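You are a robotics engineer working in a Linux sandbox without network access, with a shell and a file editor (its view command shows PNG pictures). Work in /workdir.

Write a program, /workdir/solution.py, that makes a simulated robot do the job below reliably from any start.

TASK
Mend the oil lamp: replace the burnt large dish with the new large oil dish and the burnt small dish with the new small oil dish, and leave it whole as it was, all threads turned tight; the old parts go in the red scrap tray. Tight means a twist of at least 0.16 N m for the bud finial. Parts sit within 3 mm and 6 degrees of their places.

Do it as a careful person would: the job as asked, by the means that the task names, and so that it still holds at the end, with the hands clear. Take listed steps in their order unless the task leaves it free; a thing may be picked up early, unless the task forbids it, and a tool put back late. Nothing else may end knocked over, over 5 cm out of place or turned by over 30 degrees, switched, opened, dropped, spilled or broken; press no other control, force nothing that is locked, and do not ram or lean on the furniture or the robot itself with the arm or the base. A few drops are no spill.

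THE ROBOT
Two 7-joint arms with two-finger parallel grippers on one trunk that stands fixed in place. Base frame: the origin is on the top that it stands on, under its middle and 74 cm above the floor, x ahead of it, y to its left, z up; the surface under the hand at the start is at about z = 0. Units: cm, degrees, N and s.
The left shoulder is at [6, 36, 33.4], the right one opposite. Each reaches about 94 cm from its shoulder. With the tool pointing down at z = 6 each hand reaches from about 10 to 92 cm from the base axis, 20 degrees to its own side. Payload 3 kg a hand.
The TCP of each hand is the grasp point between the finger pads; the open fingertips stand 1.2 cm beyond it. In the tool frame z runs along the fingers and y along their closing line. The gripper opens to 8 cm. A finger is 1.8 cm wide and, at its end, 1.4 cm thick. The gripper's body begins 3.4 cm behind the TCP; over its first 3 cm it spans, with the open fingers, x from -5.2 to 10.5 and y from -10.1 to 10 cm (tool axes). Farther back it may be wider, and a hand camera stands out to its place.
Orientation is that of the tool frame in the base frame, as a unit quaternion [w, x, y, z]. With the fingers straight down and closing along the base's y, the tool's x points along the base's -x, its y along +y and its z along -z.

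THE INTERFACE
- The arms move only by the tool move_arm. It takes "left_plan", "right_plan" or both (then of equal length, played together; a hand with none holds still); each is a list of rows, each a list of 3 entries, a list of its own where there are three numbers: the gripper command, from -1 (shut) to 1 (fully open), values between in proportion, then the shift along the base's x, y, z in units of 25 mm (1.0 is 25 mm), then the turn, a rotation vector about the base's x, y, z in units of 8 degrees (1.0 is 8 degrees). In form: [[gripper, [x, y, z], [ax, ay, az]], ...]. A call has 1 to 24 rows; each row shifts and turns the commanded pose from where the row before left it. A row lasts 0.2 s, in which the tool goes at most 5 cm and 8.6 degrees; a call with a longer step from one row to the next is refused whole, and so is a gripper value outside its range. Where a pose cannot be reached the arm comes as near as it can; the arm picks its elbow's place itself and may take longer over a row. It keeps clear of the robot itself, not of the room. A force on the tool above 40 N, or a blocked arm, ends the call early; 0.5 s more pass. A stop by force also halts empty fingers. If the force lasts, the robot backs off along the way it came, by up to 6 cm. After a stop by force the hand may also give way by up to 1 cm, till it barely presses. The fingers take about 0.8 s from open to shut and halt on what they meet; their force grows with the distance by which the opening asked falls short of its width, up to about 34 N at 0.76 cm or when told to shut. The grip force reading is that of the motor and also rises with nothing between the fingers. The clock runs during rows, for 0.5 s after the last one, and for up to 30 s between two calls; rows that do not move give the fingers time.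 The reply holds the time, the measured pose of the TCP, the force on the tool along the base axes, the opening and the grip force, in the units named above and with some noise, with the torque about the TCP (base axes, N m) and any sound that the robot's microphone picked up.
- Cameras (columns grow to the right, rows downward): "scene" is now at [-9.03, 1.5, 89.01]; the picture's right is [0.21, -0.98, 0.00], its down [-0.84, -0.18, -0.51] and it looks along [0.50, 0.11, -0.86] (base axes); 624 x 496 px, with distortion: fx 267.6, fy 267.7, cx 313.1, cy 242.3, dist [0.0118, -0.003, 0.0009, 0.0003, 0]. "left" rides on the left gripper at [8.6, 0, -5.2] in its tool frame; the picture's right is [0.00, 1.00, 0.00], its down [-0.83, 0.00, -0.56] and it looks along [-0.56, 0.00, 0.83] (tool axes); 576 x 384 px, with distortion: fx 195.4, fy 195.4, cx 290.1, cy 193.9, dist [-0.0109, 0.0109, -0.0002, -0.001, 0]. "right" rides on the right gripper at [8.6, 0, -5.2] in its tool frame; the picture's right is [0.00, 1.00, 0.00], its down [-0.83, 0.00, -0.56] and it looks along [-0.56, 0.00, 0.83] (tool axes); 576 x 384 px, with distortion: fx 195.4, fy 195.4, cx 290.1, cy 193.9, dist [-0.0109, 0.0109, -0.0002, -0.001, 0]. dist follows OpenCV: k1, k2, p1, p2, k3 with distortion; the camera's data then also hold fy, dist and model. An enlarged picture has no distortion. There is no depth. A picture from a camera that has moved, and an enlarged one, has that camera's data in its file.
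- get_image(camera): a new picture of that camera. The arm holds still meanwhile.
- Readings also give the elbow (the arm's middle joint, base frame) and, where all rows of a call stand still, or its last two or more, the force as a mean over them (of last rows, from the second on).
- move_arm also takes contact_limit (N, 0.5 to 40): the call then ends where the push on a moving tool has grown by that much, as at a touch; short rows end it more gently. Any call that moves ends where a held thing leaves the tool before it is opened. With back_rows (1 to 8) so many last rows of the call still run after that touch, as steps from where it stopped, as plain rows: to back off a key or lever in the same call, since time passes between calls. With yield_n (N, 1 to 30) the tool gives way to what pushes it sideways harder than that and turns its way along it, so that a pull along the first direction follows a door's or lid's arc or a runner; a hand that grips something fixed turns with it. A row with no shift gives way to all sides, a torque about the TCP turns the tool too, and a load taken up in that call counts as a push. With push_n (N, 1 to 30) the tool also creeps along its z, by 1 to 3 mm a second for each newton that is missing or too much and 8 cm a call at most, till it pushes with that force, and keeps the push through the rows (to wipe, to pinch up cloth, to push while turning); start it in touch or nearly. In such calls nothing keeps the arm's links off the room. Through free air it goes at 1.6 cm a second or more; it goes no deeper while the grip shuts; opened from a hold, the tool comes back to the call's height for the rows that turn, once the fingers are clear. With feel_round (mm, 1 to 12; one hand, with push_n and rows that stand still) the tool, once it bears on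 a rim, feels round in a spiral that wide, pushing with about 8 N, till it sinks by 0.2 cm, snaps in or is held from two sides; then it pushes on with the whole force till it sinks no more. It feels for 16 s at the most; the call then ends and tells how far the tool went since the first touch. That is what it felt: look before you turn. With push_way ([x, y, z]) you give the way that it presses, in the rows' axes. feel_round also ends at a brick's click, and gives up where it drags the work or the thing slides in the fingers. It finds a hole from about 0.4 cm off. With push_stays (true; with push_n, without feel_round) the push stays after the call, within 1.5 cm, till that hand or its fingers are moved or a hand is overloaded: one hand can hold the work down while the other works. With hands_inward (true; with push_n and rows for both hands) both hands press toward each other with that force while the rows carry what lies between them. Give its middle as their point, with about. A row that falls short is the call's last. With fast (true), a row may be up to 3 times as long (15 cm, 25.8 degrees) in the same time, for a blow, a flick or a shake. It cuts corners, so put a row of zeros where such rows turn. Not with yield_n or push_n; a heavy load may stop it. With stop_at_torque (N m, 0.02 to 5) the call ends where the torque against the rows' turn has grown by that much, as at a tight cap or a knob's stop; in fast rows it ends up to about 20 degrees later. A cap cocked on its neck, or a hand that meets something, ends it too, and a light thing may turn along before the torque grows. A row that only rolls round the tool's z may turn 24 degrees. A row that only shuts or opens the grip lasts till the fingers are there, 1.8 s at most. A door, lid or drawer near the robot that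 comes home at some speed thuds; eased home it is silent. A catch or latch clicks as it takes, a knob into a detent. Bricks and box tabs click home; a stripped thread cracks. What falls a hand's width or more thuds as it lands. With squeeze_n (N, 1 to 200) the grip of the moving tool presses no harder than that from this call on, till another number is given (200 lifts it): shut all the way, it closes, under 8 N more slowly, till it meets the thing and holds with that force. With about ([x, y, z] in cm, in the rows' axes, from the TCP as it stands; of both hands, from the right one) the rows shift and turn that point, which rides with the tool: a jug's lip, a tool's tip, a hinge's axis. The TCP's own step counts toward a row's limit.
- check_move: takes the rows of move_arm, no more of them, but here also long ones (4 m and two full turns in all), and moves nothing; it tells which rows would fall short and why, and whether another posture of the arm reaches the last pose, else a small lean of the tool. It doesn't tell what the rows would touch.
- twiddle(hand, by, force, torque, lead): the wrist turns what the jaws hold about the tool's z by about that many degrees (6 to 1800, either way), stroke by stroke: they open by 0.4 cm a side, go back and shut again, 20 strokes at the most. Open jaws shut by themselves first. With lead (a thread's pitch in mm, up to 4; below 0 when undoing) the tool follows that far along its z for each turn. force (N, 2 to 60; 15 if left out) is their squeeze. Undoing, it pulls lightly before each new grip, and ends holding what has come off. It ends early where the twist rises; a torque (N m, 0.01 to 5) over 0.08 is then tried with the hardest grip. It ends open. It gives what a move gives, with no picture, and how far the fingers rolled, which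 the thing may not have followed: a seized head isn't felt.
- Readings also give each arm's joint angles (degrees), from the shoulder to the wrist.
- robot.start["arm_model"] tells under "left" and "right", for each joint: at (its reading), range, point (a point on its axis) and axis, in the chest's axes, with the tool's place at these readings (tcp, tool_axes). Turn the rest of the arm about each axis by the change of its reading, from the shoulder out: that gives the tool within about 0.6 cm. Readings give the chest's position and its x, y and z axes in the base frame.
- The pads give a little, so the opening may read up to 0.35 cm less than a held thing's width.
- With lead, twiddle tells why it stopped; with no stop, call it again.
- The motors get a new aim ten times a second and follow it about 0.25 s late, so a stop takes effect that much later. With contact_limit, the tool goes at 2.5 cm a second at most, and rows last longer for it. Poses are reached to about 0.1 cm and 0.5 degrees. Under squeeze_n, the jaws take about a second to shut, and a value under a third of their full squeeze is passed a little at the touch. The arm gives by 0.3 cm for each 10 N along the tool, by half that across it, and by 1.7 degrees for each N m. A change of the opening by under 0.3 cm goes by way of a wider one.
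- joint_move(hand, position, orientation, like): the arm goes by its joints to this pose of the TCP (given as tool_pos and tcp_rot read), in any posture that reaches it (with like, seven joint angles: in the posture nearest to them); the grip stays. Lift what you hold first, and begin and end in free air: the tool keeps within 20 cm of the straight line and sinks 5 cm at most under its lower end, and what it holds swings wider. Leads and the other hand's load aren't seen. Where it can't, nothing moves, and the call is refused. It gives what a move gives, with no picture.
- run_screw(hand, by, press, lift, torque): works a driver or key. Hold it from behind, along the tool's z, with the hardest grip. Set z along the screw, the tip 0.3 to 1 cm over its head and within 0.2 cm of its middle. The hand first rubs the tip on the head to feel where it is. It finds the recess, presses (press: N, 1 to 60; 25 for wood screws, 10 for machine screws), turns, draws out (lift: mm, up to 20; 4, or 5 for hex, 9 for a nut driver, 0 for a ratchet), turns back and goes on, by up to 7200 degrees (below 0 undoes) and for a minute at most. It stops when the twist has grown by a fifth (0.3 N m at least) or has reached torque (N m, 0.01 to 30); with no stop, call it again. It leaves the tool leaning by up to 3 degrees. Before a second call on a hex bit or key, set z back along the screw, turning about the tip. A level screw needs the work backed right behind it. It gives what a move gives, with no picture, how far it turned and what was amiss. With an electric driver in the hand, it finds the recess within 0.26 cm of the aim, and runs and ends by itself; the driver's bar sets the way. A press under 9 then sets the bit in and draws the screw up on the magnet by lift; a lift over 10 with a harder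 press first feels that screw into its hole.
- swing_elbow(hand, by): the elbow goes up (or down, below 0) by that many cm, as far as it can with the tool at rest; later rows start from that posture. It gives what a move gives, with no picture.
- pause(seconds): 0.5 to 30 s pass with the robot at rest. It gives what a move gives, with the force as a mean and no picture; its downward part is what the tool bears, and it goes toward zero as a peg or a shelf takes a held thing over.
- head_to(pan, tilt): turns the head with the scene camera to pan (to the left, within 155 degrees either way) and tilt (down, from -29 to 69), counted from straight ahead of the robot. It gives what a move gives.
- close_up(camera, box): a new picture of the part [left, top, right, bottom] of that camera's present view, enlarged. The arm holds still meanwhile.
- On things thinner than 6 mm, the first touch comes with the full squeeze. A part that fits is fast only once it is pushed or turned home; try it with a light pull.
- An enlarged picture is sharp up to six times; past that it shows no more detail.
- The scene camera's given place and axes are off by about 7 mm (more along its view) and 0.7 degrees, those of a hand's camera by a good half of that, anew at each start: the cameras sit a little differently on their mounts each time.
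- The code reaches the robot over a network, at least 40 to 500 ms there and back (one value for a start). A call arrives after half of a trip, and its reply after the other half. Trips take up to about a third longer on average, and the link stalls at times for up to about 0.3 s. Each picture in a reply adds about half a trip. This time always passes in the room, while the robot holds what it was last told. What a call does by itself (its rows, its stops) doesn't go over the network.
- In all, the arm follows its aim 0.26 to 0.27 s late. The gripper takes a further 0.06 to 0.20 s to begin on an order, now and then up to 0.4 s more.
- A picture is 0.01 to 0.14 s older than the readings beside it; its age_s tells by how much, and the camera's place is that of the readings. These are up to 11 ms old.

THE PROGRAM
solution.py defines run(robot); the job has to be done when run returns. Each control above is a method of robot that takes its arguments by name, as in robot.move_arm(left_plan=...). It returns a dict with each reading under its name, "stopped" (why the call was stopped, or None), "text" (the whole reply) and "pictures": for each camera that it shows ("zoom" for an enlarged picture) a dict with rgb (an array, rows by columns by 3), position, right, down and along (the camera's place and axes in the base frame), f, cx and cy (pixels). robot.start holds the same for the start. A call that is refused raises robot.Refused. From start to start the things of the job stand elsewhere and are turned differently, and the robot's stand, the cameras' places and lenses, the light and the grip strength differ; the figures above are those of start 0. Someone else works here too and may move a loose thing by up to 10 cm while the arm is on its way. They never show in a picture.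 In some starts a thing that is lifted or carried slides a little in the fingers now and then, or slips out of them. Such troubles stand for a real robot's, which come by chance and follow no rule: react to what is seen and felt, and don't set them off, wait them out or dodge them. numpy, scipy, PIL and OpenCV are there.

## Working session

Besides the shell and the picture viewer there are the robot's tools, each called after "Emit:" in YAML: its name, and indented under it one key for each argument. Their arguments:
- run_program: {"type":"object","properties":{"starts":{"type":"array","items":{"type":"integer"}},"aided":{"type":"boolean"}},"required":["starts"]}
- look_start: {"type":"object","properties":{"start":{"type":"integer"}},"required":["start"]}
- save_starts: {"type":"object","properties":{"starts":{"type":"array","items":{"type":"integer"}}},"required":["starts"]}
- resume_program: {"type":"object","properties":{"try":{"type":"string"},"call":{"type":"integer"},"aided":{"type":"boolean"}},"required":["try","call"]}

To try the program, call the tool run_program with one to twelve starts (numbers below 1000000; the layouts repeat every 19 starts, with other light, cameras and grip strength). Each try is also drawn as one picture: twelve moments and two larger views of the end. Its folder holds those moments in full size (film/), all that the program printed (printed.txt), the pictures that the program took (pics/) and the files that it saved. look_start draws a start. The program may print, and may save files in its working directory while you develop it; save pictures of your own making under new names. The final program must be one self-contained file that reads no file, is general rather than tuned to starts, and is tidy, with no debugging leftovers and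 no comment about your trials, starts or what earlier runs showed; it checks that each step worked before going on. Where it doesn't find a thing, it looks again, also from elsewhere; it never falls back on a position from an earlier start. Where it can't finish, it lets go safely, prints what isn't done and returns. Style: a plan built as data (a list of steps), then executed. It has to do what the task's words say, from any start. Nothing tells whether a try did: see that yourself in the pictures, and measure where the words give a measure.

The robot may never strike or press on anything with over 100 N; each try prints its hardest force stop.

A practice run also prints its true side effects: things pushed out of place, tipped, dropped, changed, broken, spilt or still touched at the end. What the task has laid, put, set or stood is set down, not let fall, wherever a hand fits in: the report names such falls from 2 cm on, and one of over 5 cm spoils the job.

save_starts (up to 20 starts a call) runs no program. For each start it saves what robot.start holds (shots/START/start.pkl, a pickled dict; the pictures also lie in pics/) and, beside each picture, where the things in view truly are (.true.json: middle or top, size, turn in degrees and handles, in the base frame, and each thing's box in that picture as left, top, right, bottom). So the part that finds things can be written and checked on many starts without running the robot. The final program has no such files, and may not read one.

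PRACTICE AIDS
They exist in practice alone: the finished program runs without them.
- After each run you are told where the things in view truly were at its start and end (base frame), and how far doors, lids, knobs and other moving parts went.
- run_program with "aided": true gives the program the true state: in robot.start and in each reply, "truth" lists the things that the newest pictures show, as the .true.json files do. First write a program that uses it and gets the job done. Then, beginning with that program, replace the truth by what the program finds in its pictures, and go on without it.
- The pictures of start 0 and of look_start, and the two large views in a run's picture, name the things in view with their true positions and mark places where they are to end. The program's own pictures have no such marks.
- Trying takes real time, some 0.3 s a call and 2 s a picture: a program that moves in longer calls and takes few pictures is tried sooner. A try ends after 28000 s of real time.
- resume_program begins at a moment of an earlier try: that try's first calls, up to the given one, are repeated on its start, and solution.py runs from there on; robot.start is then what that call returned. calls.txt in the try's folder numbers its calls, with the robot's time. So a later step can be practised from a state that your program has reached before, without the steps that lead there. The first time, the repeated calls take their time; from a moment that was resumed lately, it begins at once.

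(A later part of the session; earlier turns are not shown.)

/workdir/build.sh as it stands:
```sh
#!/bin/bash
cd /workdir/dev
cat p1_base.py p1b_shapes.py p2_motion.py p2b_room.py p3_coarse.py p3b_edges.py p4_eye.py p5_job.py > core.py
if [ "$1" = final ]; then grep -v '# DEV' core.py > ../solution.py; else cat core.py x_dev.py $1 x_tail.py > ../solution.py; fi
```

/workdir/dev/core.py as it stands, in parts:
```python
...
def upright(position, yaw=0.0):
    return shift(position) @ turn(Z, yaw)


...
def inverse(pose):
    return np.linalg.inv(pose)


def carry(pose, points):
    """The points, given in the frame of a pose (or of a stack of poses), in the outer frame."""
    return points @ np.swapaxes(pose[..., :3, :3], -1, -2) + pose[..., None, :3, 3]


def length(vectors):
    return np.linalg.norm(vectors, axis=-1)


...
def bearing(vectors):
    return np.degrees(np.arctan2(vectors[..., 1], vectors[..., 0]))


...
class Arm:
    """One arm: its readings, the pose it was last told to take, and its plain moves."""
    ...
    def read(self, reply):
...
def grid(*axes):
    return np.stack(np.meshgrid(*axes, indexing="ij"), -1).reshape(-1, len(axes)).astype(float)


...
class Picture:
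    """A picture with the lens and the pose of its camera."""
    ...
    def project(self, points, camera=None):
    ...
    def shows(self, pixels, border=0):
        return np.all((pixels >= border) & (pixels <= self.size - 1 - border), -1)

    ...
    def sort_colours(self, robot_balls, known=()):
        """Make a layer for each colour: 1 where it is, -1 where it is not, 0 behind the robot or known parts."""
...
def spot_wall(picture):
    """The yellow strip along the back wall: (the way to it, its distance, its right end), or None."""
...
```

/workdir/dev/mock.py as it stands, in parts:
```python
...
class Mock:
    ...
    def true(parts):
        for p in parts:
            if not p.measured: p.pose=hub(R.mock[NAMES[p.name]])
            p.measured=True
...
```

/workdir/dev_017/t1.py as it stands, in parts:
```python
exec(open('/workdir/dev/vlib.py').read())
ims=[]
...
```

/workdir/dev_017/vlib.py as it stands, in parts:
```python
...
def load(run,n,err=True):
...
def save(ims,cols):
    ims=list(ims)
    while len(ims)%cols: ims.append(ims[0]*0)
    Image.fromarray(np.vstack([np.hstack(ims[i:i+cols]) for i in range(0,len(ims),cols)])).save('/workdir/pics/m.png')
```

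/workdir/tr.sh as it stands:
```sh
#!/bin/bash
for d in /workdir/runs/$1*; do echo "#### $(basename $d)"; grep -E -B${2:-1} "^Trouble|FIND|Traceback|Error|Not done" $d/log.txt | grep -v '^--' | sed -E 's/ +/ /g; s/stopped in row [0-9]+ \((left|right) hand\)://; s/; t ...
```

```bash
cd /workdir && cat > /tmp/s.py <<'E'
exec(open('/workdir/dev/vlib.py').read())
for run in sorted(glob.glob('runs/'+sys.argv[1]+'*')):
    print(run,end=': ');last=None
    for f in sorted(glob.glob(f'{run}/f0*.pkl')):
        (name,place,pose),*_=pickle.load(open(f,'rb'))
        if place!='hand':
            if last and name==last[0]: last=None
            if last and place=='lamp' and any(x[0]==last[0] for x in _): last=None
            continue
        d=pickle.load(open(f.replace('/f0','/v0'),'rb'));tcp=(inverse(pose)@d['tool'])[:3,3]
        if last and last[0]==name and length(tcp-last[1])>.12: print(f'{name} v{f[-6:-4]} h {last[1][2]:.2f}->{tcp[2]:.2f} d {length(tcp-last[1]):.2f}',end=' | ')
        last=name,tcp
    print()
E
python3 /tmp/s.py 017
```

```text
runs/017_start0: burnt large dish v42 h 2.34->2.57 d 0.34 | 
runs/017_start12: burnt small dish v12 h 2.12->2.21 d 0.15 | new small dish v50 h 2.23->2.13 d 0.12 | finial v56 h 3.19->3.32 d 0.18 | burnt small dish v73 h 2.15->2.61 d 0.60 | 
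runs/017_start16: 
runs/017_start4: new large dish v46 h 2.08->1.94 d 0.19 | 
runs/017_start5: burnt small dish v16 h 2.21->2.45 d 0.29 | stem v20 h 3.70->4.06 d 0.36 | finial v50 h 3.40->3.92 d 0.52 | 
runs/017_start9: 
```

```bash
cd /workdir && ./build.sh && OPENBLAS_NUM_THREADS=1 python3 dev/mock.py 5 16
```

```text
5:|||||R 1.0|L 2.14|R 1.35|L [33.  9.  0.] 1.95,L 1.81|L 1.45|L 1.86|L 2.01 T=288 ease 5
16:|||||L [36.  9.  0.] 1.77,R 1.86|L 0.28|L [36. 18.  0.] 2.05,R 1.86|L 1.86,R [36. 18.  0.] 1.21|L 1.98|L 1.86|L 2.19 T=411 ease 5
```

Emit:
run_program:
  starts: [20,21,22,25,26,27,29,30,32,33,34,37]
  aided: true

```text
start 20: the program ran to its end; ended at 710 s after 328 calls; force stops 0; side effects: none; picture: runs/018_start20/film.png
truly, at the start (base frame, cm): oil lamp foot middle [37.8, -13.3, 5.7], turned -52.0 degrees; large oil dish middle [22.0, 3.3, 1.0], turned 88.0 degrees; lamp stem middle [37.8, -13.3, 7.5], turned -52.0 degrees; small oil dish middle [7.0, 20.0, 1.0], turned 108.0 degrees; bud finial middle [37.8, -13.3, 13.5], turned -52.0 degrees; burnt large dish middle [37.6, -13.5, 5.4], turned -52.0 degrees; burnt small dish middle [37.6, -13.4, 11.3], turned -52.0 degrees; scrap top [56.6, -36.8, 0.4], turned -45.0 degrees; leaflet middle [63.0, -0.1, 13.3], turned -42.0 degrees; red scrap tray middle [56.6, -36.8, 1.1], turned -45.0 degrees
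truly, at the end (base frame, cm): oil lamp foot middle [37.8, -13.3, 5.7], turned -51.0 degrees; large oil dish middle [38.1, -13.3, 5.4], turned 92.0 degrees; lamp stem middle [37.8, -13.4, 7.5], turned -50.0 degrees; small oil dish middle [38.1, -13.4, 11.3], turned 92.0 degrees; bud finial middle [37.8, -13.3, 13.5], turned -167.0 degrees; burnt large dish middle [60.1, -32.6, 1.4], turned -143.0 degrees; burnt small dish middle [48.5, -39.3, 1.4], turned -8.0 degrees; scrap top [56.6, -36.8, 0.4], turned -45.0 degrees
0 troubles / The lamp is mended.

start 21: the program ran to its end; ended at 509 s after 307 calls; force stops 0; side effects: none; picture: runs/018_start21/film.png
truly, at the start (base frame, cm): oil lamp foot middle [40.6, -15.1, 5.7], turned -34.0 degrees; large oil dish middle [13.6, -16.1, 1.0], turned -161.0 degrees; lamp stem middle [40.6, -15.1, 7.5], turned -34.0 degrees; small oil dish middle [27.9, 9.1, 1.0], turned 124.0 degrees; bud finial middle [40.6, -15.1, 13.5], turned -34.0 degrees; burnt large dish middle [40.4, -15.4, 5.4], turned -34.0 degrees; burnt small dish middle [40.5, -15.3, 11.3], turned -34.0 degrees; scrap top [56.6, -36.8, 0.4], turned -45.0 degrees; leaflet middle [62.6, 3.4, 13.3], turned -45.0 degrees; red scrap tray middle [56.6, -36.8, 1.1], turned -45.0 degrees
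truly, at the end (base frame, cm): oil lamp foot middle [40.6, -15.1, 5.7], turned -34.0 degrees; large oil dish middle [40.6, -14.9, 5.4], turned -180.0 degrees; lamp stem middle [40.6, -15.2, 7.5], turned -122.0 degrees; small oil dish middle [40.9, -15.0, 11.3], turned 110.0 degrees; bud finial middle [40.6, -15.1, 13.5], turned -154.0 degrees; burnt large dish middle [60.2, -32.5, 1.4], turned -144.0 degrees; burnt small dish middle [48.3, -38.8, 1.4], turned -9.0 degrees; scrap top [56.6, -36.8, 0.4], turned -45.0 degrees
0 troubles / The lamp is mended.

start 22: the program ran to its end; ended at 2196 s after 777 calls; force stops 0; side effects: none; picture: runs/018_start22/film.png
truly, at the start (base frame, cm): oil lamp foot middle [39.5, -23.8, 5.7], turned -65.0 degrees; large oil dish middle [20.5, -11.4, 1.0], turned 178.0 degrees; lamp stem middle [39.5, -23.8, 7.5], turned -65.0 degrees; small oil dish middle [49.4, 8.7, 1.0], turned -157.0 degrees; bud finial middle [39.5, -23.8, 13.5], turned -65.0 degrees; burnt large dish middle [39.2, -23.9, 5.4], turned -65.0 degrees; burnt small dish middle [39.3, -23.9, 11.3], turned -65.0 degrees; scrap top [39.0, -51.0, 0.4], turned -90.0 degrees; red scrap tray middle [39.0, -51.0, 1.1], turned -90.0 degrees; leaflet middle [70.9, -27.1, 13.3], turned -91.0 degrees
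truly, at the end (base frame, cm): oil lamp foot middle [39.5, -23.8, 5.7], turned -65.0 degrees; large oil dish middle [20.5, -11.4, 1.0], turned 178.0 degrees; lamp stem middle [39.5, -23.9, 7.5], turned -64.0 degrees; small oil dish middle [49.4, 8.7, 1.0], turned -157.0 degrees; bud finial middle [51.1, -6.0, 2.9], turned -158.0 degrees; burnt large dish middle [39.2, -24.0, 5.4], turned -64.0 degrees; burnt small dish middle [30.0, 6.2, 1.0], turned 175.0 degrees; scrap top [39.0, -51.0, 0.4], turned -90.0 degrees; red scrap tray middle [39.0, -51.0, 1.1], turned -90.0 degrees; leaflet middle [70.9, -27.1, 13.3], turned -91.0 degrees
8 troubles / Not done: put the burnt small dish in the tray; stand the stem aside; put the burnt large

start 25: the program ran to its end; ended at 483 s after 282 calls; force stops 0; side effects: none; picture: runs/018_start25/film.png
truly, at the start (base frame, cm): oil lamp foot middle [32.3, -22.9, 5.7], turned -100.0 degrees; large oil dish middle [15.1, -9.7, 1.0], turned -59.0 degrees; lamp stem middle [32.3, -22.9, 7.5], turned -100.0 degrees; small oil dish middle [27.8, 8.5, 1.0], turned -84.0 degrees; bud finial middle [32.3, -22.9, 13.5], turned -100.0 degrees; burnt large dish middle [32.0, -22.8, 5.4], turned -100.0 degrees; burnt small dish middle [32.1, -22.8, 11.3], turned -100.0 degrees; scrap top [56.6, -36.8, 0.4], turned -45.0 degrees; leaflet middle [62.3, -0.5, 13.3], turned -47.0 degrees; red scrap tray middle [56.6, -36.8, 1.1], turned -45.0 degrees
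truly, at the end (base frame, cm): oil lamp foot middle [32.3, -22.8, 5.7], turned -100.0 degrees; large oil dish middle [32.1, -22.8, 5.4], turned -100.0 degrees; lamp stem middle [32.3, -22.8, 7.5], turned -68.0 degrees; small oil dish middle [32.2, -23.0, 11.3], turned -28.0 degrees; bud finial middle [32.3, -22.8, 13.5], turned 142.0 degrees; burnt large dish middle [59.8, -32.6, 1.4], turned -96.0 degrees; burnt small dish middle [54.1, -44.6, 1.4], turned -96.0 degrees; scrap top [56.6, -36.8, 0.4], turned -45.0 degrees
0 troubles / The lamp is mended.

start 26: the program ran to its end; ended at 642 s after 313 calls; force stops 0; side effects: none; picture: runs/018_start26/film.png
truly, at the start (base frame, cm): oil lamp foot middle [32.6, -19.5, 5.7], turned -155.0 degrees; large oil dish middle [38.2, 25.2, 1.0], turned -81.0 degrees; lamp stem middle [32.6, -19.5, 7.5], turned -155.0 degrees; small oil dish middle [20.4, 17.1, 1.0], turned 127.0 degrees; bud finial middle [32.6, -19.5, 13.5], turned -155.0 degrees; burnt large dish middle [32.5, -19.2, 5.4], turned -155.0 degrees; burnt small dish middle [32.5, -19.3, 11.3], turned -155.0 degrees; scrap top [34.0, -46.0, 0.4], turned -90.0 degrees; leaflet middle [56.4, -8.6, 13.3], turned -99.0 degrees; red scrap tray middle [34.0, -46.0, 1.1], turned -90.0 degrees
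truly, at the end (base frame, cm): oil lamp foot middle [32.5, -19.5, 5.7], turned -155.0 degrees; large oil dish middle [32.8, -19.7, 5.4], turned 60.0 degrees; lamp stem middle [32.5, -19.5, 7.5], turned -155.0 degrees; small oil dish middle [32.4, -19.3, 11.3], turned -156.0 degrees; bud finial middle [32.5, -19.5, 13.5], turned 84.0 degrees; burnt large dish middle [39.6, -46.6, 1.4], turned 54.0 degrees; burnt small dish middle [26.9, -50.4, 1.4], turned 114.0 degrees; scrap top [34.0, -46.0, 0.4], turned -90.0 degrees; red scrap tray middle [34.0, -46.0, 1.1], turned -90.0 degrees
0 troubles / The lamp is mended.

start 27: the program ran to its end; ended at 460 s after 280 calls; force stops 0; side effects: none; picture: runs/018_start27/film.png
truly, at the start (base frame, cm): oil lamp foot middle [28.8, -21.3, 5.7], turned -60.0 degrees; large oil dish middle [13.0, -12.5, 1.0], turned 142.0 degrees; lamp stem middle [28.8, -21.3, 7.5], turned -60.0 degrees; small oil dish middle [27.5, 6.5, 1.0], turned 141.0 degrees; bud finial middle [28.8, -21.3, 13.5], turned -60.0 degrees; burnt large dish middle [28.5, -21.4, 5.4], turned -60.0 degrees; burnt small dish middle [28.6, -21.4, 11.3], turned -60.0 degrees; scrap top [56.6, -36.8, 0.4], turned -45.0 degrees; leaflet middle [59.3, -2.4, 13.3], turned -48.0 degrees; red scrap tray middle [56.6, -36.8, 1.1], turned -45.0 degrees
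truly, at the end (base frame, cm): oil lamp foot middle [28.8, -21.2, 5.7], turned -60.0 degrees; large oil dish middle [28.9, -21.0, 5.4], turned 156.0 degrees; lamp stem middle [28.8, -21.2, 7.5], turned -60.0 degrees; small oil dish middle [29.1, -21.2, 11.3], turned 84.0 degrees; bud finial middle [28.8, -21.2, 13.5], turned -60.0 degrees; burnt large dish middle [60.3, -32.9, 1.4], turned -98.0 degrees; burnt small dish middle [51.8, -42.1, 1.4], turned -54.0 degrees; scrap top [56.6, -36.8, 0.4], turned -45.0 degrees; red scrap tray middle [56.6, -36.8, 1.1], turned -45.0 degrees
0 troubles / The lamp is mended.

start 29: the program ran to its end; ended at 30 s after 20 calls; force stops 0; side effects: none; picture: runs/018_start29/film.png
truly, at the start (base frame, cm): oil lamp foot middle [19.3, -10.0, 5.7], turned -85.0 degrees; large oil dish middle [18.4, 11.6, 1.0], turned -69.0 degrees; small oil dish middle [29.6, 35.1, 1.0], turned -119.0 degrees; bud finial middle [19.3, -10.0, 13.5], turned -85.0 degrees; burnt large dish middle [19.0, -10.0, 5.4], turned -85.0 degrees; burnt small dish middle [19.0, -10.0, 11.3], turned -85.0 degrees; scrap top [34.0, -36.0, 0.4], turned -90.0 degrees; leaflet middle [61.6, 0.6, 13.3], turned -73.0 degrees; red scrap tray middle [34.0, -36.0, 1.1], turned -90.0 degrees
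truly, at the end (base frame, cm): oil lamp foot middle [19.3, -10.0, 5.7], turned -85.0 degrees; large oil dish middle [18.4, 11.6, 1.0], turned -69.0 degrees; small oil dish middle [29.6, 35.1, 1.0], turned -119.0 degrees; bud finial middle [19.3, -10.0, 13.5], turned -85.0 degrees; burnt large dish middle [19.0, -10.0, 5.4], turned -85.0 degrees; burnt small dish middle [19.0, -10.0, 11.3], turned -85.0 degrees; scrap top [34.0, -36.0, 0.4], turned -90.0 degrees; red scrap tray middle [34.0, -36.0, 1.1], turned -90.0 degrees
16 troubles / Not done: find the lamp, the new dishes and the tray; unscrew the finial; stand the finial

start 30: the program ran to its end; ended at 480 s after 286 calls; force stops 0; side effects: none; picture: runs/018_start30/film.png
truly, at the start (base frame, cm): oil lamp foot middle [46.7, -17.5, 5.7], turned -119.0 degrees; large oil dish middle [51.2, 8.9, 1.0], turned 109.0 degrees; lamp stem middle [46.7, -17.5, 7.5], turned -119.0 degrees; small oil dish middle [36.2, 30.0, 1.0], turned -91.0 degrees; bud finial middle [46.7, -17.5, 13.5], turned -119.0 degrees; burnt large dish middle [46.4, -17.4, 5.4], turned -119.0 degrees; burnt small dish middle [46.5, -17.4, 11.3], turned -119.0 degrees; scrap top [39.0, -51.0, 0.4], turned -90.0 degrees; leaflet middle [69.6, -29.7, 13.3], turned -96.0 degrees; red scrap tray middle [39.0, -51.0, 1.1], turned -90.0 degrees
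truly, at the end (base frame, cm): oil lamp foot middle [46.7, -17.5, 5.7], turned -119.0 degrees; large oil dish middle [47.1, -17.5, 5.4], turned 97.0 degrees; lamp stem middle [46.8, -17.5, 7.5], turned -124.0 degrees; small oil dish middle [46.5, -17.8, 11.3], turned -48.0 degrees; bud finial middle [46.7, -17.5, 13.5], turned -149.0 degrees; burnt large dish middle [44.1, -50.8, 1.4], turned -111.0 degrees; burnt small dish middle [31.5, -54.8, 1.4], turned -156.0 degrees; scrap top [39.0, -51.0, 0.4], turned -90.0 degrees; red scrap tray middle [39.0, -51.0, 1.1], turned -90.0 degrees
0 troubles / The lamp is mended.

start 32: the program ran to its end; ended at 448 s after 276 calls; force stops 0; side effects: none; picture: runs/018_start32/film.png
truly, at the start (base frame, cm): oil lamp foot middle [39.7, -9.9, 5.7], turned -14.0 degrees; large oil dish middle [20.0, -15.9, 1.0], turned -46.0 degrees; lamp stem middle [39.7, -9.9, 7.5], turned -14.0 degrees; small oil dish middle [16.7, 12.2, 1.0], turned -98.0 degrees; bud finial middle [39.7, -9.9, 13.5], turned -14.0 degrees; burnt large dish middle [39.6, -10.2, 5.4], turned -14.0 degrees; burnt small dish middle [39.7, -10.1, 11.3], turned -14.0 degrees; scrap top [56.6, -36.8, 0.4], turned -45.0 degrees; leaflet middle [55.9, 4.9, 13.3], turned -46.0 degrees; red scrap tray middle [56.6, -36.8, 1.1], turned -45.0 degrees
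truly, at the end (base frame, cm): oil lamp foot middle [39.7, -9.9, 5.7], turned -14.0 degrees; large oil dish middle [39.3, -9.9, 5.4], turned -86.0 degrees; lamp stem middle [39.7, -10.0, 7.5], turned -45.0 degrees; small oil dish middle [39.4, -9.9, 11.3], turned -86.0 degrees; bud finial middle [39.7, -9.9, 13.5], turned 6.0 degrees; burnt large dish middle [60.1, -32.8, 1.4], turned -72.0 degrees; burnt small dish middle [48.6, -39.3, 1.4], turned 5.0 degrees; scrap top [56.6, -36.8, 0.4], turned -45.0 degrees; leaflet middle [55.9, 4.9, 13.3], turned -46.0 degrees
0 troubles / The lamp is mended.

start 33: the program ran to its end; ended at 562 s after 340 calls; force stops 0; side effects: none; picture: runs/018_start33/film.png
truly, at the start (base frame, cm): oil lamp foot middle [39.9, -32.4, 5.7], turned -81.0 degrees; large oil dish middle [24.6, -14.8, 1.0], turned 174.0 degrees; lamp stem middle [39.9, -32.4, 7.5], turned -81.0 degrees; small oil dish middle [17.2, 6.6, 1.0], turned 40.0 degrees; bud finial middle [39.9, -32.4, 13.5], turned -81.0 degrees; burnt large dish middle [39.6, -32.4, 5.4], turned -81.0 degrees; burnt small dish middle [39.7, -32.4, 11.3], turned -81.0 degrees; scrap top [34.0, -56.0, 0.4], turned -90.0 degrees; red scrap tray middle [34.0, -56.0, 1.1], turned -90.0 degrees; leaflet middle [58.6, -31.5, 13.3], turned -89.0 degrees
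truly, at the end (base frame, cm): oil lamp foot middle [40.0, -32.4, 5.7], turned -82.0 degrees; large oil dish middle [39.9, -32.2, 5.4], turned -154.0 degrees; lamp stem middle [40.0, -32.5, 7.5], turned -78.0 degrees; small oil dish middle [40.1, -32.2, 11.3], turned 133.0 degrees; bud finial middle [40.0, -32.4, 13.5], turned -170.0 degrees; burnt large dish middle [38.8, -56.2, 1.4], turned -68.0 degrees; burnt small dish middle [26.6, -60.5, 1.4], turned -144.0 degrees; scrap top [34.0, -56.0, 0.4], turned -90.0 degrees; red scrap tray middle [34.0, -56.0, 1.1], turned -90.0 degrees
1 troubles / The lamp is mended.

start 34: the program ran to its end; ended at 540 s after 311 calls; force stops 0; side effects: none; picture: runs/018_start34/film.png
truly, at the start (base frame, cm): oil lamp foot middle [25.4, -27.2, 5.7], turned -52.0 degrees; large oil dish middle [19.8, -4.4, 1.0], turned 29.0 degrees; lamp stem middle [25.4, -27.2, 7.5], turned -52.0 degrees; small oil dish middle [37.5, 22.9, 1.0], turned -161.0 degrees; bud finial middle [25.4, -27.2, 13.5], turned -52.0 degrees; burnt large dish middle [25.1, -27.4, 5.4], turned -52.0 degrees; burnt small dish middle [25.2, -27.4, 11.3], turned -52.0 degrees; scrap top [34.0, -56.0, 0.4], turned -90.0 degrees; leaflet middle [55.6, -22.7, 13.3], turned -95.0 degrees; red scrap tray middle [34.0, -56.0, 1.1], turned -90.0 degrees
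truly, at the end (base frame, cm): oil lamp foot middle [25.4, -27.2, 5.7], turned -52.0 degrees; large oil dish middle [25.5, -27.5, 5.4], turned 18.0 degrees; small oil dish middle [25.1, -27.1, 11.3], turned -124.0 degrees; bud finial middle [25.4, -27.2, 13.5], turned -109.0 degrees; burnt large dish middle [39.4, -55.8, 1.4], turned -144.0 degrees; burnt small dish middle [26.6, -56.2, 1.4], turned -83.0 degrees; scrap top [34.0, -56.0, 0.4], turned -90.0 degrees; red scrap tray middle [34.0, -56.0, 1.1], turned -90.0 degrees
0 troubles / The lamp is mended.

start 37: the program ran to its end; ended at 535 s after 306 calls; force stops 0; side effects: none; picture: runs/018_start37/film.png
truly, at the start (base frame, cm): oil lamp foot middle [28.3, -27.5, 5.7], turned -111.0 degrees; large oil dish middle [19.9, -5.9, 1.0], turned 27.0 degrees; lamp stem middle [28.3, -27.5, 7.5], turned -111.0 degrees; small oil dish middle [18.2, 10.5, 1.0], turned -144.0 degrees; bud finial middle [28.3, -27.5, 13.5], turned -111.0 degrees; burnt large dish middle [28.0, -27.4, 5.4], turned -111.0 degrees; burnt small dish middle [28.0, -27.4, 11.3], turned -111.0 degrees; scrap top [29.0, -56.0, 0.4], turned -90.0 degrees; leaflet middle [54.9, -20.1, 13.3], turned -95.0 degrees; red scrap tray middle [29.0, -56.0, 1.1], turned -90.0 degrees
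truly, at the end (base frame, cm): oil lamp foot middle [28.3, -27.4, 5.7], turned -112.0 degrees; large oil dish middle [28.4, -27.8, 5.4], turned 32.0 degrees; lamp stem middle [28.3, -27.4, 7.5], turned -98.0 degrees; small oil dish middle [28.2, -27.7, 11.3], turned -40.0 degrees; bud finial middle [28.3, -27.4, 13.5], turned -166.0 degrees; burnt large dish middle [34.9, -55.7, 1.4], turned 144.0 degrees; burnt small dish middle [22.0, -60.1, 1.4], turned -156.0 degrees; scrap top [29.0, -56.0, 0.4], turned -90.0 degrees; red scrap tray middle [29.0, -56.0, 1.1], turned -90.0 degrees
0 troubles / The lamp is mended.
```

```bash
cd /workdir; head -14 runs/018_start29/log.txt | cut -c1-200; echo; grep -A22 "== put the burnt small" runs/018_start22/log.txt | sed -E 's/ +/ /g' | cut -c1-130; grep -E "spot|^Trouble" runs/018_start22/log.txt | uniq -c; grep -E "^burnt" runs/018_start22/log.txt | uniq -c | head; ./tr.sh 018_start33 4
```

```text
== see how the hand cameras sit 0.0 0.0
   pads left [-0.03  0.02  0.2 ] 0.89
   pads right [-0.44  0.31 -0.25] 0.92
== find the lamp, the new dishes and the tray 0.8 1.9
Trouble: the right hand did not arrive: no way is clear
Trouble: the right hand did not arrive: no way is clear
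Trouble: the right hand did not arrive: no way is clear
Trouble: the right hand did not arrive: no way is clear
Trouble: the right hand did not arrive: no way is clear
Trouble: the right hand did not arrive: no way is clear
Trouble: the right hand did not arrive: no way is clear
Trouble: the right hand did not arrive: no way is clear
Trouble: the right hand did not arrive: no way is clear
Trouble: the right hand did not arrive: no way is clear

== put the burnt small dish in the tray 137.1 7.7
burnt small dish left table [30. 6. 0.] 2.2
 v11 burnt small dish lamp sup 0.84 0.81 err [ 0.06 -0.09 0. ] lean 0.0/0
 at grip F [ 0.5 0. -0.1] w 1.35 
 STOP left 180.9 stopped in row 6 (left hand): the held thing left the tool; the commanded pose is now the measured one []
Trouble: the burnt small dish slipped out of the left hand
 lead 0.56 [ 44.2 -39. ] last [ 39.41 -23.82 16.22]
 FIND v12 burnt small dish n 5568 sup 0.84 [ 39.48 -23.9 11.26] err [-0.02 -0.09 -0.04] lean 0.3/0
burnt small dish left table [30. 6. 0.] 2.2
 v16 burnt small dish loose sup 0.80 0.80 err [ 0.02 -0.13 -0.03] lean 0.2/0
 at grip F [ 0.1 -0.5 -0.5] w 1.29 
 v17 burnt small dish hand sup 0.87 0.87 err [ 0.02 -0.08 0.11] lean 0.3/0
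 STOP left 252.4 stopped in row 9 (left hand): the held thing left the tool; the commanded pose is now the measured one []
Trouble: the burnt small dish slipped out of the left hand
 lead 0.83 [ 34.6 -15.6] last [ 38.1 -14.8 14.57]
 FIND v18 burnt small dish n 919 sup 0.82 [ 34.35 -15.5 0.94] err [ 0.05 -0.09 -0.06] lean 2.2/0
burnt small dish left table [30. 6. 0.] 1.49
 v22 burnt small dish table sup 0.84 0.84 err [ 0.02 -0.02 -0. ] lean 0.0/0
 at grip F [-0.1 0.4 0.4] w 1.3 
 v23 burnt small dish hand sup 0.87 0.87 err [ 0.08 -0.06 0.02] lean 0.3/0
 v24 burnt small dish hand sup 0.86 0.86 err [-0.02 -0.05 -0.05] lean 0.2/0
 STOP left 339.7 stopped in row 14 (left hand): the force on the tool changed by as much as was asked; the commanded pose now lies
 lower 0.35 F [-0.9 0. 0.7] w 0.37 ): the force on the tool changed
      1    spot leaflet 0.77 [ 71.  -27.2]
      1    spot tray 0.96 [ 39.2 -52. ]
      1    spot lamp 0.9 [ 38.8 -24.8]
      1    spot new large dish 1.0 [ 20.36 -13.2 ]
      1    spot new small dish 1.0 [49.12  7.04]
      3 Trouble: the burnt small dish slipped out of the left hand
      2 Trouble: the burnt small dish has not come to the tray
      1 Trouble: cannot make out how the burnt small dish sits in the left hand
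      1 Trouble: the burnt small dish slipped out of the left hand
      1 Trouble: the burnt small dish has not come to the tray
      2 burnt small dish left table [30.  6.  0.] 2.2
      1 burnt small dish left table [30.  6.  0.] 1.49
     37 burnt small dish left table [30.  6.  0.] 1.86
#### 018_start33
 spot leaflet 0.31 [ 60.8 -13.2]
 spot leaflet 0.32 [ 6.74 19.83]
 spot leaflet 0.21 [ 47.65 -21.9 ]
 spot leaflet 0.47 [68.8 -6.8]
Trouble: not found: leaflet
```

```bash
cd /workdir && export OPENBLAS_NUM_THREADS=1; python3 dev/mock.py 22 29 33 | cut -c1-300; grep spot runs/018_start33/log.txt | tr '\n' ';' | sed -E 's/ +/ /g' | cut -c1-900; cat > /tmp/w.py <<'E'
exec(open('/workdir/dev/vlib.py').read())
import json
ims=[]
for i,k in ((29,0),(22,1),(33,1)):
    f=sorted(glob.glob(f'runs/018_start{i}/pics/*_scene.png'))[k]
    j=json.load(open(f[:-3]+'json'));j['rgb']=np.array(Image.open(f).convert('RGB'))
    p=Picture(j).sort_colours(np.array([(6,s*36,z,10.5) for s in (1,-1) for z in (4,14,24,34,44)]))
    print(i,spot_wall(p))
    im=j['rgb'].copy();im[p.colours['paper']>0]=(255,0,255);im[p.colours['brass']>0]=(0,255,255);ims+=[j['rgb'],im]
save(ims[::2]+ims[1::2],3)
E
python3 /tmp/w.py
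```

```text
22:|||||L [30.  6.  0.] 2.2 FAIL put the burnt small dish in the tray: the burnt small dish has not come to the tray T=261 ease 8
29:|| FAIL find the lamp, the new dishes and the tray: the right hand did not arrive: no way is clear T=4 ease 9
33:|| FAIL find the lamp, the new dishes and the tray: not found: leaflet T=60 ease 5
 spot leaflet 0.41 [ 82.4 -30.53]; spot tray 0.79 [ 34.8 -54.1]; spot lamp 0.86 [ 40.2 -31.4]; spot new large dish 1.0 [ 25. -13.8]; spot new small dish 1.0 [17.1 8.33]; spot leaflet 0.29 [ 8.2 72.2]; spot leaflet 0.24 [ 36.34 -39.71]; spot leaflet 0.38 [58.91 -6.91]; spot leaflet 0.22 [ 84. -64.8]; spot leaflet 0.32 [ 69.4 -12. ]; spot leaflet 0.24 [ 52.12 -13.89]; spot leaflet 0.31 [ 60.8 -13.2]; spot leaflet 0.32 [ 6.74 19.83]; spot leaflet 0.21 [ 47.65 -21.9 ]; spot leaflet 0.47 [68.8 -6.8]; spot leaflet 0.7 [ 59.6 -29.2]; spot tray 0.77 [ 34.8 -54.08]; spot lamp 0.9 [ 40.2 -31.4]; spot new large dish 1.0 [ 25. -13.64]; spot new small dish 1.0 [17.12 8.28];
29 (array([ 1.  , -0.03,  0.  ]), np.float64(75.0), np.float64(36.30712874593746))
22 (array([ 1.  , -0.02,  0.  ]), np.float64(83.0), np.float64(15.899432559426605))
33 (array([1., 0., 0.]), np.float64(78.0), np.float64(66.0))
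```

View /workdir/pics/m.png

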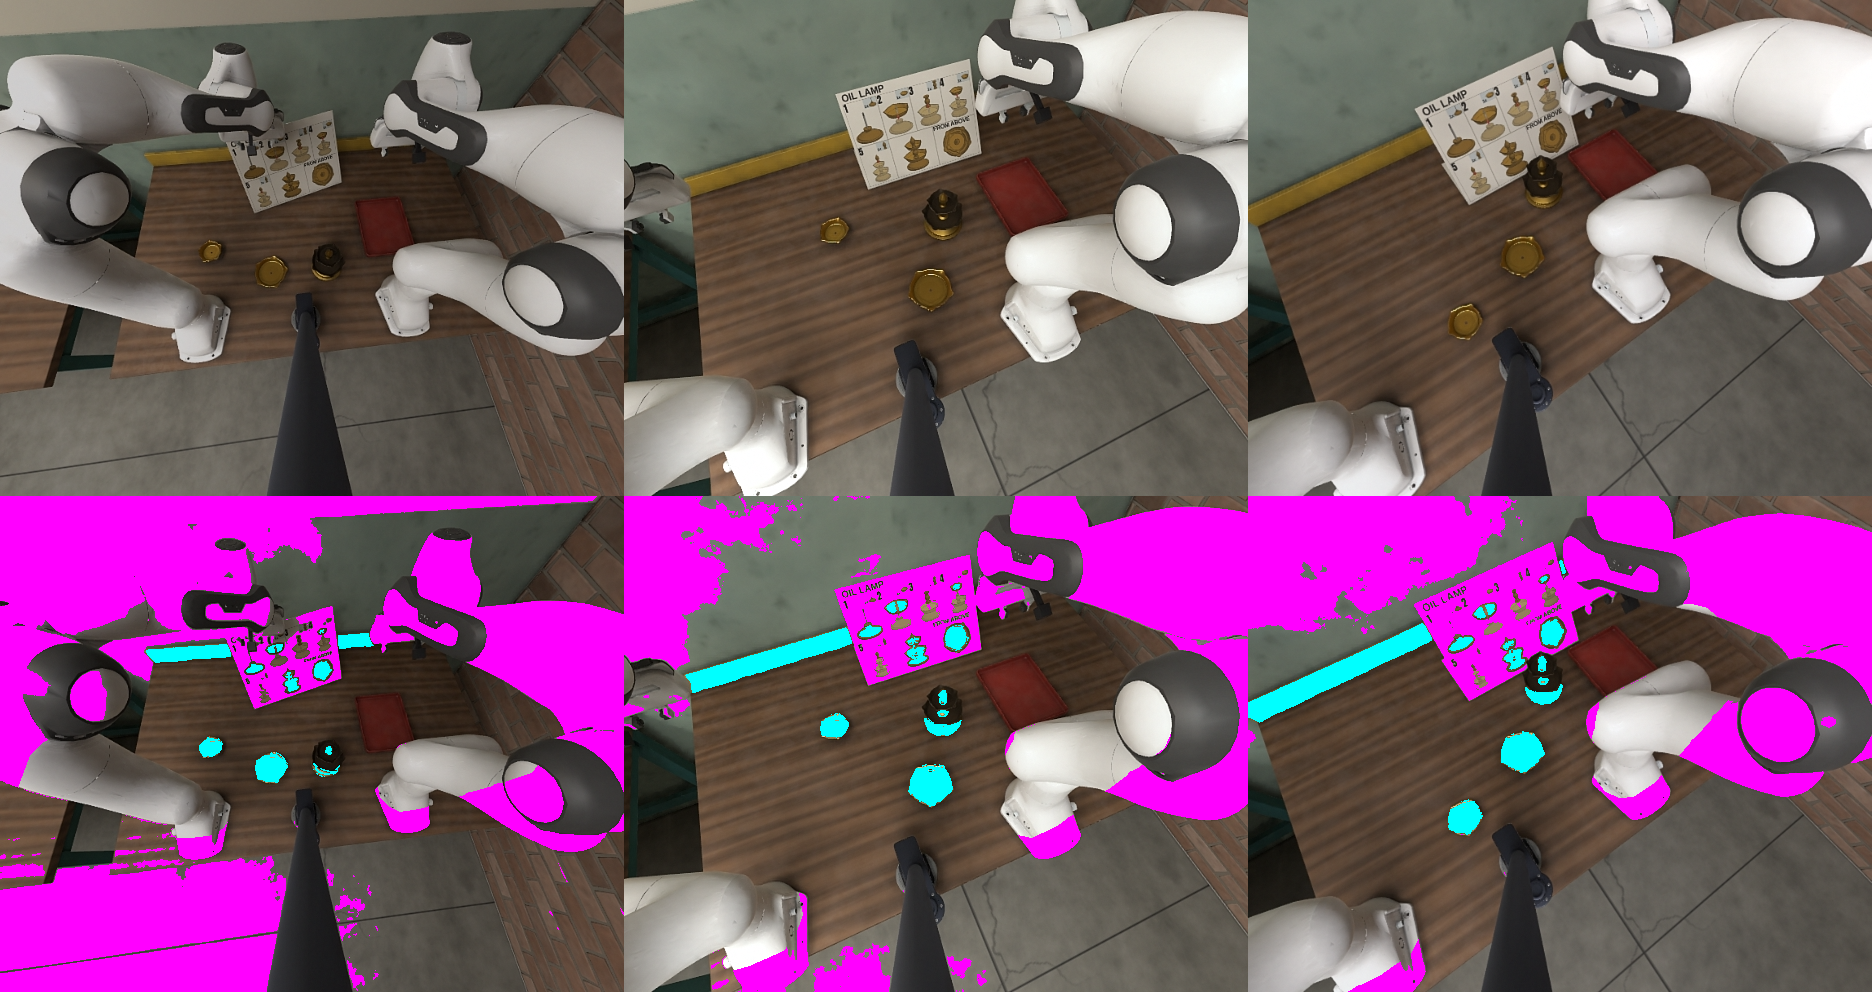

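Emit:
save_starts:
  starts: [38,39,40,41,42,43,44,45,46,47,48,49,50,51,52,53,54,55,56]

```text
shots/38: start.pkl, pics/000_scene.true.json, pics/000_right.true.json, pics/000_left.true.json
shots/39: start.pkl, pics/000_scene.true.json, pics/000_right.true.json, pics/000_left.true.json
shots/40: start.pkl, pics/000_scene.true.json, pics/000_right.true.json, pics/000_left.true.json
shots/41: start.pkl, pics/000_scene.true.json, pics/000_right.true.json, pics/000_left.true.json
shots/42: start.pkl, pics/000_scene.true.json, pics/000_right.true.json, pics/000_left.true.json
shots/43: start.pkl, pics/000_scene.true.json, pics/000_right.true.json, pics/000_left.true.json
shots/44: start.pkl, pics/000_scene.true.json, pics/000_right.true.json, pics/000_left.true.json
shots/45: start.pkl, pics/000_scene.true.json, pics/000_right.true.json, pics/000_left.true.json
shots/46: start.pkl, pics/000_scene.true.json, pics/000_right.true.json, pics/000_left.true.json
shots/47: start.pkl, pics/000_scene.true.json, pics/000_right.true.json, pics/000_left.true.json
shots/48: start.pkl, pics/000_scene.true.json, pics/000_right.true.json, pics/000_left.true.json
shots/49: start.pkl, pics/000_scene.true.json, pics/000_right.true.json, pics/000_left.true.json
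shots/50: start.pkl, pics/000_scene.true.json, pics/000_right.true.json, pics/000_left.true.json
shots/51: start.pkl, pics/000_scene.true.json, pics/000_right.true.json, pics/000_left.true.json
shots/52: start.pkl, pics/000_scene.true.json, pics/000_right.true.json, pics/000_left.true.json
shots/53: start.pkl, pics/000_scene.true.json, pics/000_right.true.json, pics/000_left.true.json
shots/54: start.pkl, pics/000_scene.true.json, pics/000_right.true.json, pics/000_left.true.json
shots/55: start.pkl, pics/000_scene.true.json, pics/000_right.true.json, pics/000_left.true.json
shots/56: start.pkl, pics/000_scene.true.json, pics/000_right.true.json, pics/000_left.true.json
```

Emit:
save_starts:
  starts: [57,58,59,60,61,62,63,64,65,66,67,68,69,70,71,72,73,74,75]

```text
shots/57: start.pkl, pics/000_scene.true.json, pics/000_right.true.json, pics/000_left.true.json
shots/58: start.pkl, pics/000_scene.true.json, pics/000_right.true.json, pics/000_left.true.json
shots/59: start.pkl, pics/000_scene.true.json, pics/000_right.true.json, pics/000_left.true.json
shots/60: start.pkl, pics/000_scene.true.json, pics/000_right.true.json, pics/000_left.true.json
shots/61: start.pkl, pics/000_scene.true.json, pics/000_right.true.json, pics/000_left.true.json
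shots/62: start.pkl, pics/000_scene.true.json, pics/000_right.true.json, pics/000_left.true.json
shots/63: start.pkl, pics/000_scene.true.json, pics/000_right.true.json, pics/000_left.true.json
shots/64: start.pkl, pics/000_scene.true.json, pics/000_right.true.json, pics/000_left.true.json
shots/65: start.pkl, pics/000_scene.true.json, pics/000_right.true.json, pics/000_left.true.json
shots/66: start.pkl, pics/000_scene.true.json, pics/000_right.true.json, pics/000_left.true.json
shots/67: start.pkl, pics/000_scene.true.json, pics/000_right.true.json, pics/000_left.true.json
shots/68: start.pkl, pics/000_scene.true.json, pics/000_right.true.json, pics/000_left.true.json
shots/69: start.pkl, pics/000_scene.true.json, pics/000_right.true.json, pics/000_left.true.json
shots/70: start.pkl, pics/000_scene.true.json, pics/000_right.true.json, pics/000_left.true.json
shots/71: start.pkl, pics/000_scene.true.json, pics/000_right.true.json, pics/000_left.true.json
shots/72: start.pkl, pics/000_scene.true.json, pics/000_right.true.json, pics/000_left.true.json
shots/73: start.pkl, pics/000_scene.true.json, pics/000_right.true.json, pics/000_left.true.json
shots/74: start.pkl, pics/000_scene.true.json, pics/000_right.true.json, pics/000_left.true.json
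shots/75: start.pkl, pics/000_scene.true.json, pics/000_right.true.json, pics/000_left.true.json
```

Emit:
save_starts:
  starts: [76,77,78,79,80,81,82,83,84,85,86,87,88,89,90,91,92,93,94]

```text
shots/76: start.pkl, pics/000_scene.true.json, pics/000_right.true.json, pics/000_left.true.json
shots/77: start.pkl, pics/000_scene.true.json, pics/000_right.true.json, pics/000_left.true.json
shots/78: start.pkl, pics/000_scene.true.json, pics/000_right.true.json, pics/000_left.true.json
shots/79: start.pkl, pics/000_scene.true.json, pics/000_right.true.json, pics/000_left.true.json
shots/80: start.pkl, pics/000_scene.true.json, pics/000_right.true.json, pics/000_left.true.json
shots/81: start.pkl, pics/000_scene.true.json, pics/000_right.true.json, pics/000_left.true.json
shots/82: start.pkl, pics/000_scene.true.json, pics/000_right.true.json, pics/000_left.true.json
shots/83: start.pkl, pics/000_scene.true.json, pics/000_right.true.json, pics/000_left.true.json
shots/84: start.pkl, pics/000_scene.true.json, pics/000_right.true.json, pics/000_left.true.json
shots/85: start.pkl, pics/000_scene.true.json, pics/000_right.true.json, pics/000_left.true.json
shots/86: start.pkl, pics/000_scene.true.json, pics/000_right.true.json, pics/000_left.true.json
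shots/87: start.pkl, pics/000_scene.true.json, pics/000_right.true.json, pics/000_left.true.json
shots/88: start.pkl, pics/000_scene.true.json, pics/000_right.true.json, pics/000_left.true.json
shots/89: start.pkl, pics/000_scene.true.json, pics/000_right.true.json, pics/000_left.true.json
shots/90: start.pkl, pics/000_scene.true.json, pics/000_right.true.json, pics/000_left.true.json
shots/91: start.pkl, pics/000_scene.true.json, pics/000_right.true.json, pics/000_left.true.json
shots/92: start.pkl, pics/000_scene.true.json, pics/000_right.true.json, pics/000_left.true.json
shots/93: start.pkl, pics/000_scene.true.json, pics/000_right.true.json, pics/000_left.true.json
shots/94: start.pkl, pics/000_scene.true.json, pics/000_right.true.json, pics/000_left.true.json
```

```bash
cd /workdir && export OPENBLAS_NUM_THREADS=1; cat > dev/slib.py <<'E'
exec(open('/workdir/dev/vlib.py').read())
import json
def shot(i):
    class R: start=pickle.load(open(f'shots/{i}/start.pkl','rb'))
    T={}
    for c in ('scene','left','right'):
        for t in json.load(open(f'shots/{i}/pics/000_{c}.true.json'))['things']: T[t['name']]=t
    balls=np.vstack([Arm(R,n).balls() for n in ('left','right')]+[[(6,s*36,z,8) for s in (1,-1) for z in (4,14,24)]])+[0,0,0,2.5]
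    return R,T,balls
E
cat > /tmp/w.py <<'E'
exec(open('/workdir/dev/slib.py').read())
S=[]
for l in range(19):
  o=f'{l}:'
  for i in range(l,95,19):
    R,T,balls=shot(i);p=Picture(R.start['pictures']['scene']).sort_colours(balls);way,d,end=spot_wall(p);side=np.cross(way,Z)
    o+=f' | {bearing(way):.0f} {d:.0f} e{end:.0f}'
    for h in ('right',):
        try:
            w=spot_wall(Picture(R.start['pictures'][h]).sort_colours(balls));o+=f',{w[2]:.0f}' + ('!' if abs(bearing(w[0])-bearing(way))>3 or abs(w[1]-d)>4 else '')
        except Exception as e: o+=',-'
    o+=f" t{np.array(T['red scrap tray']['centre'])@side:.0f}" if 'red scrap tray' in T else ''
    if 'leaflet' in T:
        t=T['leaflet'];P=upright([*t['centre'][:2],0],t['yaw']+90)
        logs=np.log(cv2.GaussianBlur(p.rgb,(0,0),.7)+6);wood=np.median(logs[p.colours['wood']>0],0);L=logs-wood
        F=np.dstack([L[...,1],L[...,0]-L[...,1],L[...,1]-L[...,2]])
        def at(pts):
            q=np.rint(p.project(carry(P,pts))).astype(int);q=q[p.shows(q)];q=q[p.colours['wood'][q[:,1],q[:,0]]!=0];return F[q[:,1],q[:,0]]
        a=at(np.array([(-9.65*(1-z/26.5),y,z) for y in range(-18,19) for z in range(3,24)]));a=a[a[:,0]>np.median(a[:,0])]
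        b=at(grid([0],range(-25,26),range(30,34)))
        S.append([*np.median(a,0),*np.median(b,0)])
  print(o)
print(np.nanpercentile(S,[0,5,50,95,100],axis=0))
E
python3 /tmp/w.py
```

```text
0: | 1 72 e63,71 | 0 73 e58,71! | 0 76 e64,73! | 1 72 e50,65 | 2 72 e61,68
1: | 45 60 e105,117! t66 | 45 57 e106,117! t66 | 44 56 e106,105! t66 | 44 59 e106,69! t66 | 45 57 e107,106 t66
2: | 45 60 e105,107 t66 | 44 59 e106,116! t66 | 45 57 e106,116! t66 | 44 59 e106,116! t66 | 45 57 e106,117! t66
3: | -1 86 e85,98 t50 | -2 82 e14,88! t50 | -2 87 e68,90 t50 | -1 84 e80,83 t50 | -2 83 e58,89 t50
4: | 45 57 e107,50! t66 | 47 61 e60,116! t66 | 44 61 e104,116! t66 | 45 57 e106,117! t66 | 46 56 e108,117! t66
5: | -1 70 e95,106! | 0 70 e96,101 t56 | 1 70 e99,99 t56 | 0 68 e79,104 t56 | 0 68 e96,102 t56
6: | 44 57 e106,117! t66 | 45 57 e57,117! t66 | 45 55 e107,72! t66 | 44 58 e77,116! t66 | 45 57 e56,116! t66
7: | 0 76 e80,87 t46 | -1 77 e83,94! t45 | 0 78 e76,86 t46 | 0 79 e89,92 t46 | -2 78 e51,94! t45
8: | 46 58 e107,117! t66 | 45 57 e106,40! t66 | 45 57 e106,-19! t66 | 45 60 e31,-19! t66 | 45 60 e105,87!
9: | -1 81 e87,103! t45 | -1 78 e26,83 t45 | -1 79 e87,95! t45 | -1 81 e62,96 t45 | 1 75 e64,78! t47
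10: | 0 79 e77,81 t36 | -2 75 e36,72! t35 | 2 78 e37,66! t37 | -1 78 e76,82 t35 | -2 77 e73,81 t35
11: | -2 83 e67,92 t50 | 0 84 e94,91 t51 | -2 88 e17,98 t50 | -4 88 e72,88 t48 | -1 87 e90,91 t50
12: | 2 84 e65,68 t22 | 2 82 e66,71 t22 | 1 86 e65,65 t22 | 0 85 e61,69 | 1 84 e61,68 t22
13: | 45 57 e106,106 t66 | 44 58 e105,107 t66 | 45 57 e107,106 t66 | 45 60 e105,106 t66 | 45 57 e106,107 t66
14: | -2 78 e75,102 t55 | 0 78 e66,99 t56 | 0 76 e76,102! t56 | 0 79 e91,106! t56 | 0 80 e80,92! t56
15: | 0 80 e77,101 t56 | -1 79 e92,104! t55 | 1 78 e70,100 t57 | -4 80 e38,98 t53 | 0 80 e63,96! t56
16: | -1 67 e72,94 | 0 67 e78,103 | -1 71 e76,97 | -1 68 e74,85! | 0 68 e78,96
17: | 1 73 e70,98 t51 | 0 76 e81,83! t51 | 1 73 e72,92 t51 | 0 75 e78,99 t51 | 0 75 e77,97 t51
18: | 0 73 e99,104 t56 | 0 71 e97,103 t56 | 0 72 e97,99 t56 | -2 73 e55,97 t55 | -1 73 e77,97 t55
[[ 0.66 -0.2  -0.17  0.15 -0.32 -0.17]
 [ 0.69 -0.2  -0.17  0.19 -0.31 -0.16]
 [ 0.83 -0.19 -0.15  0.35 -0.27 -0.11]
 [ 0.91 -0.18 -0.12  0.74 -0.19 -0.08]
 [ 0.93 -0.17 -0.12  0.81 -0.18 -0.07]]
```

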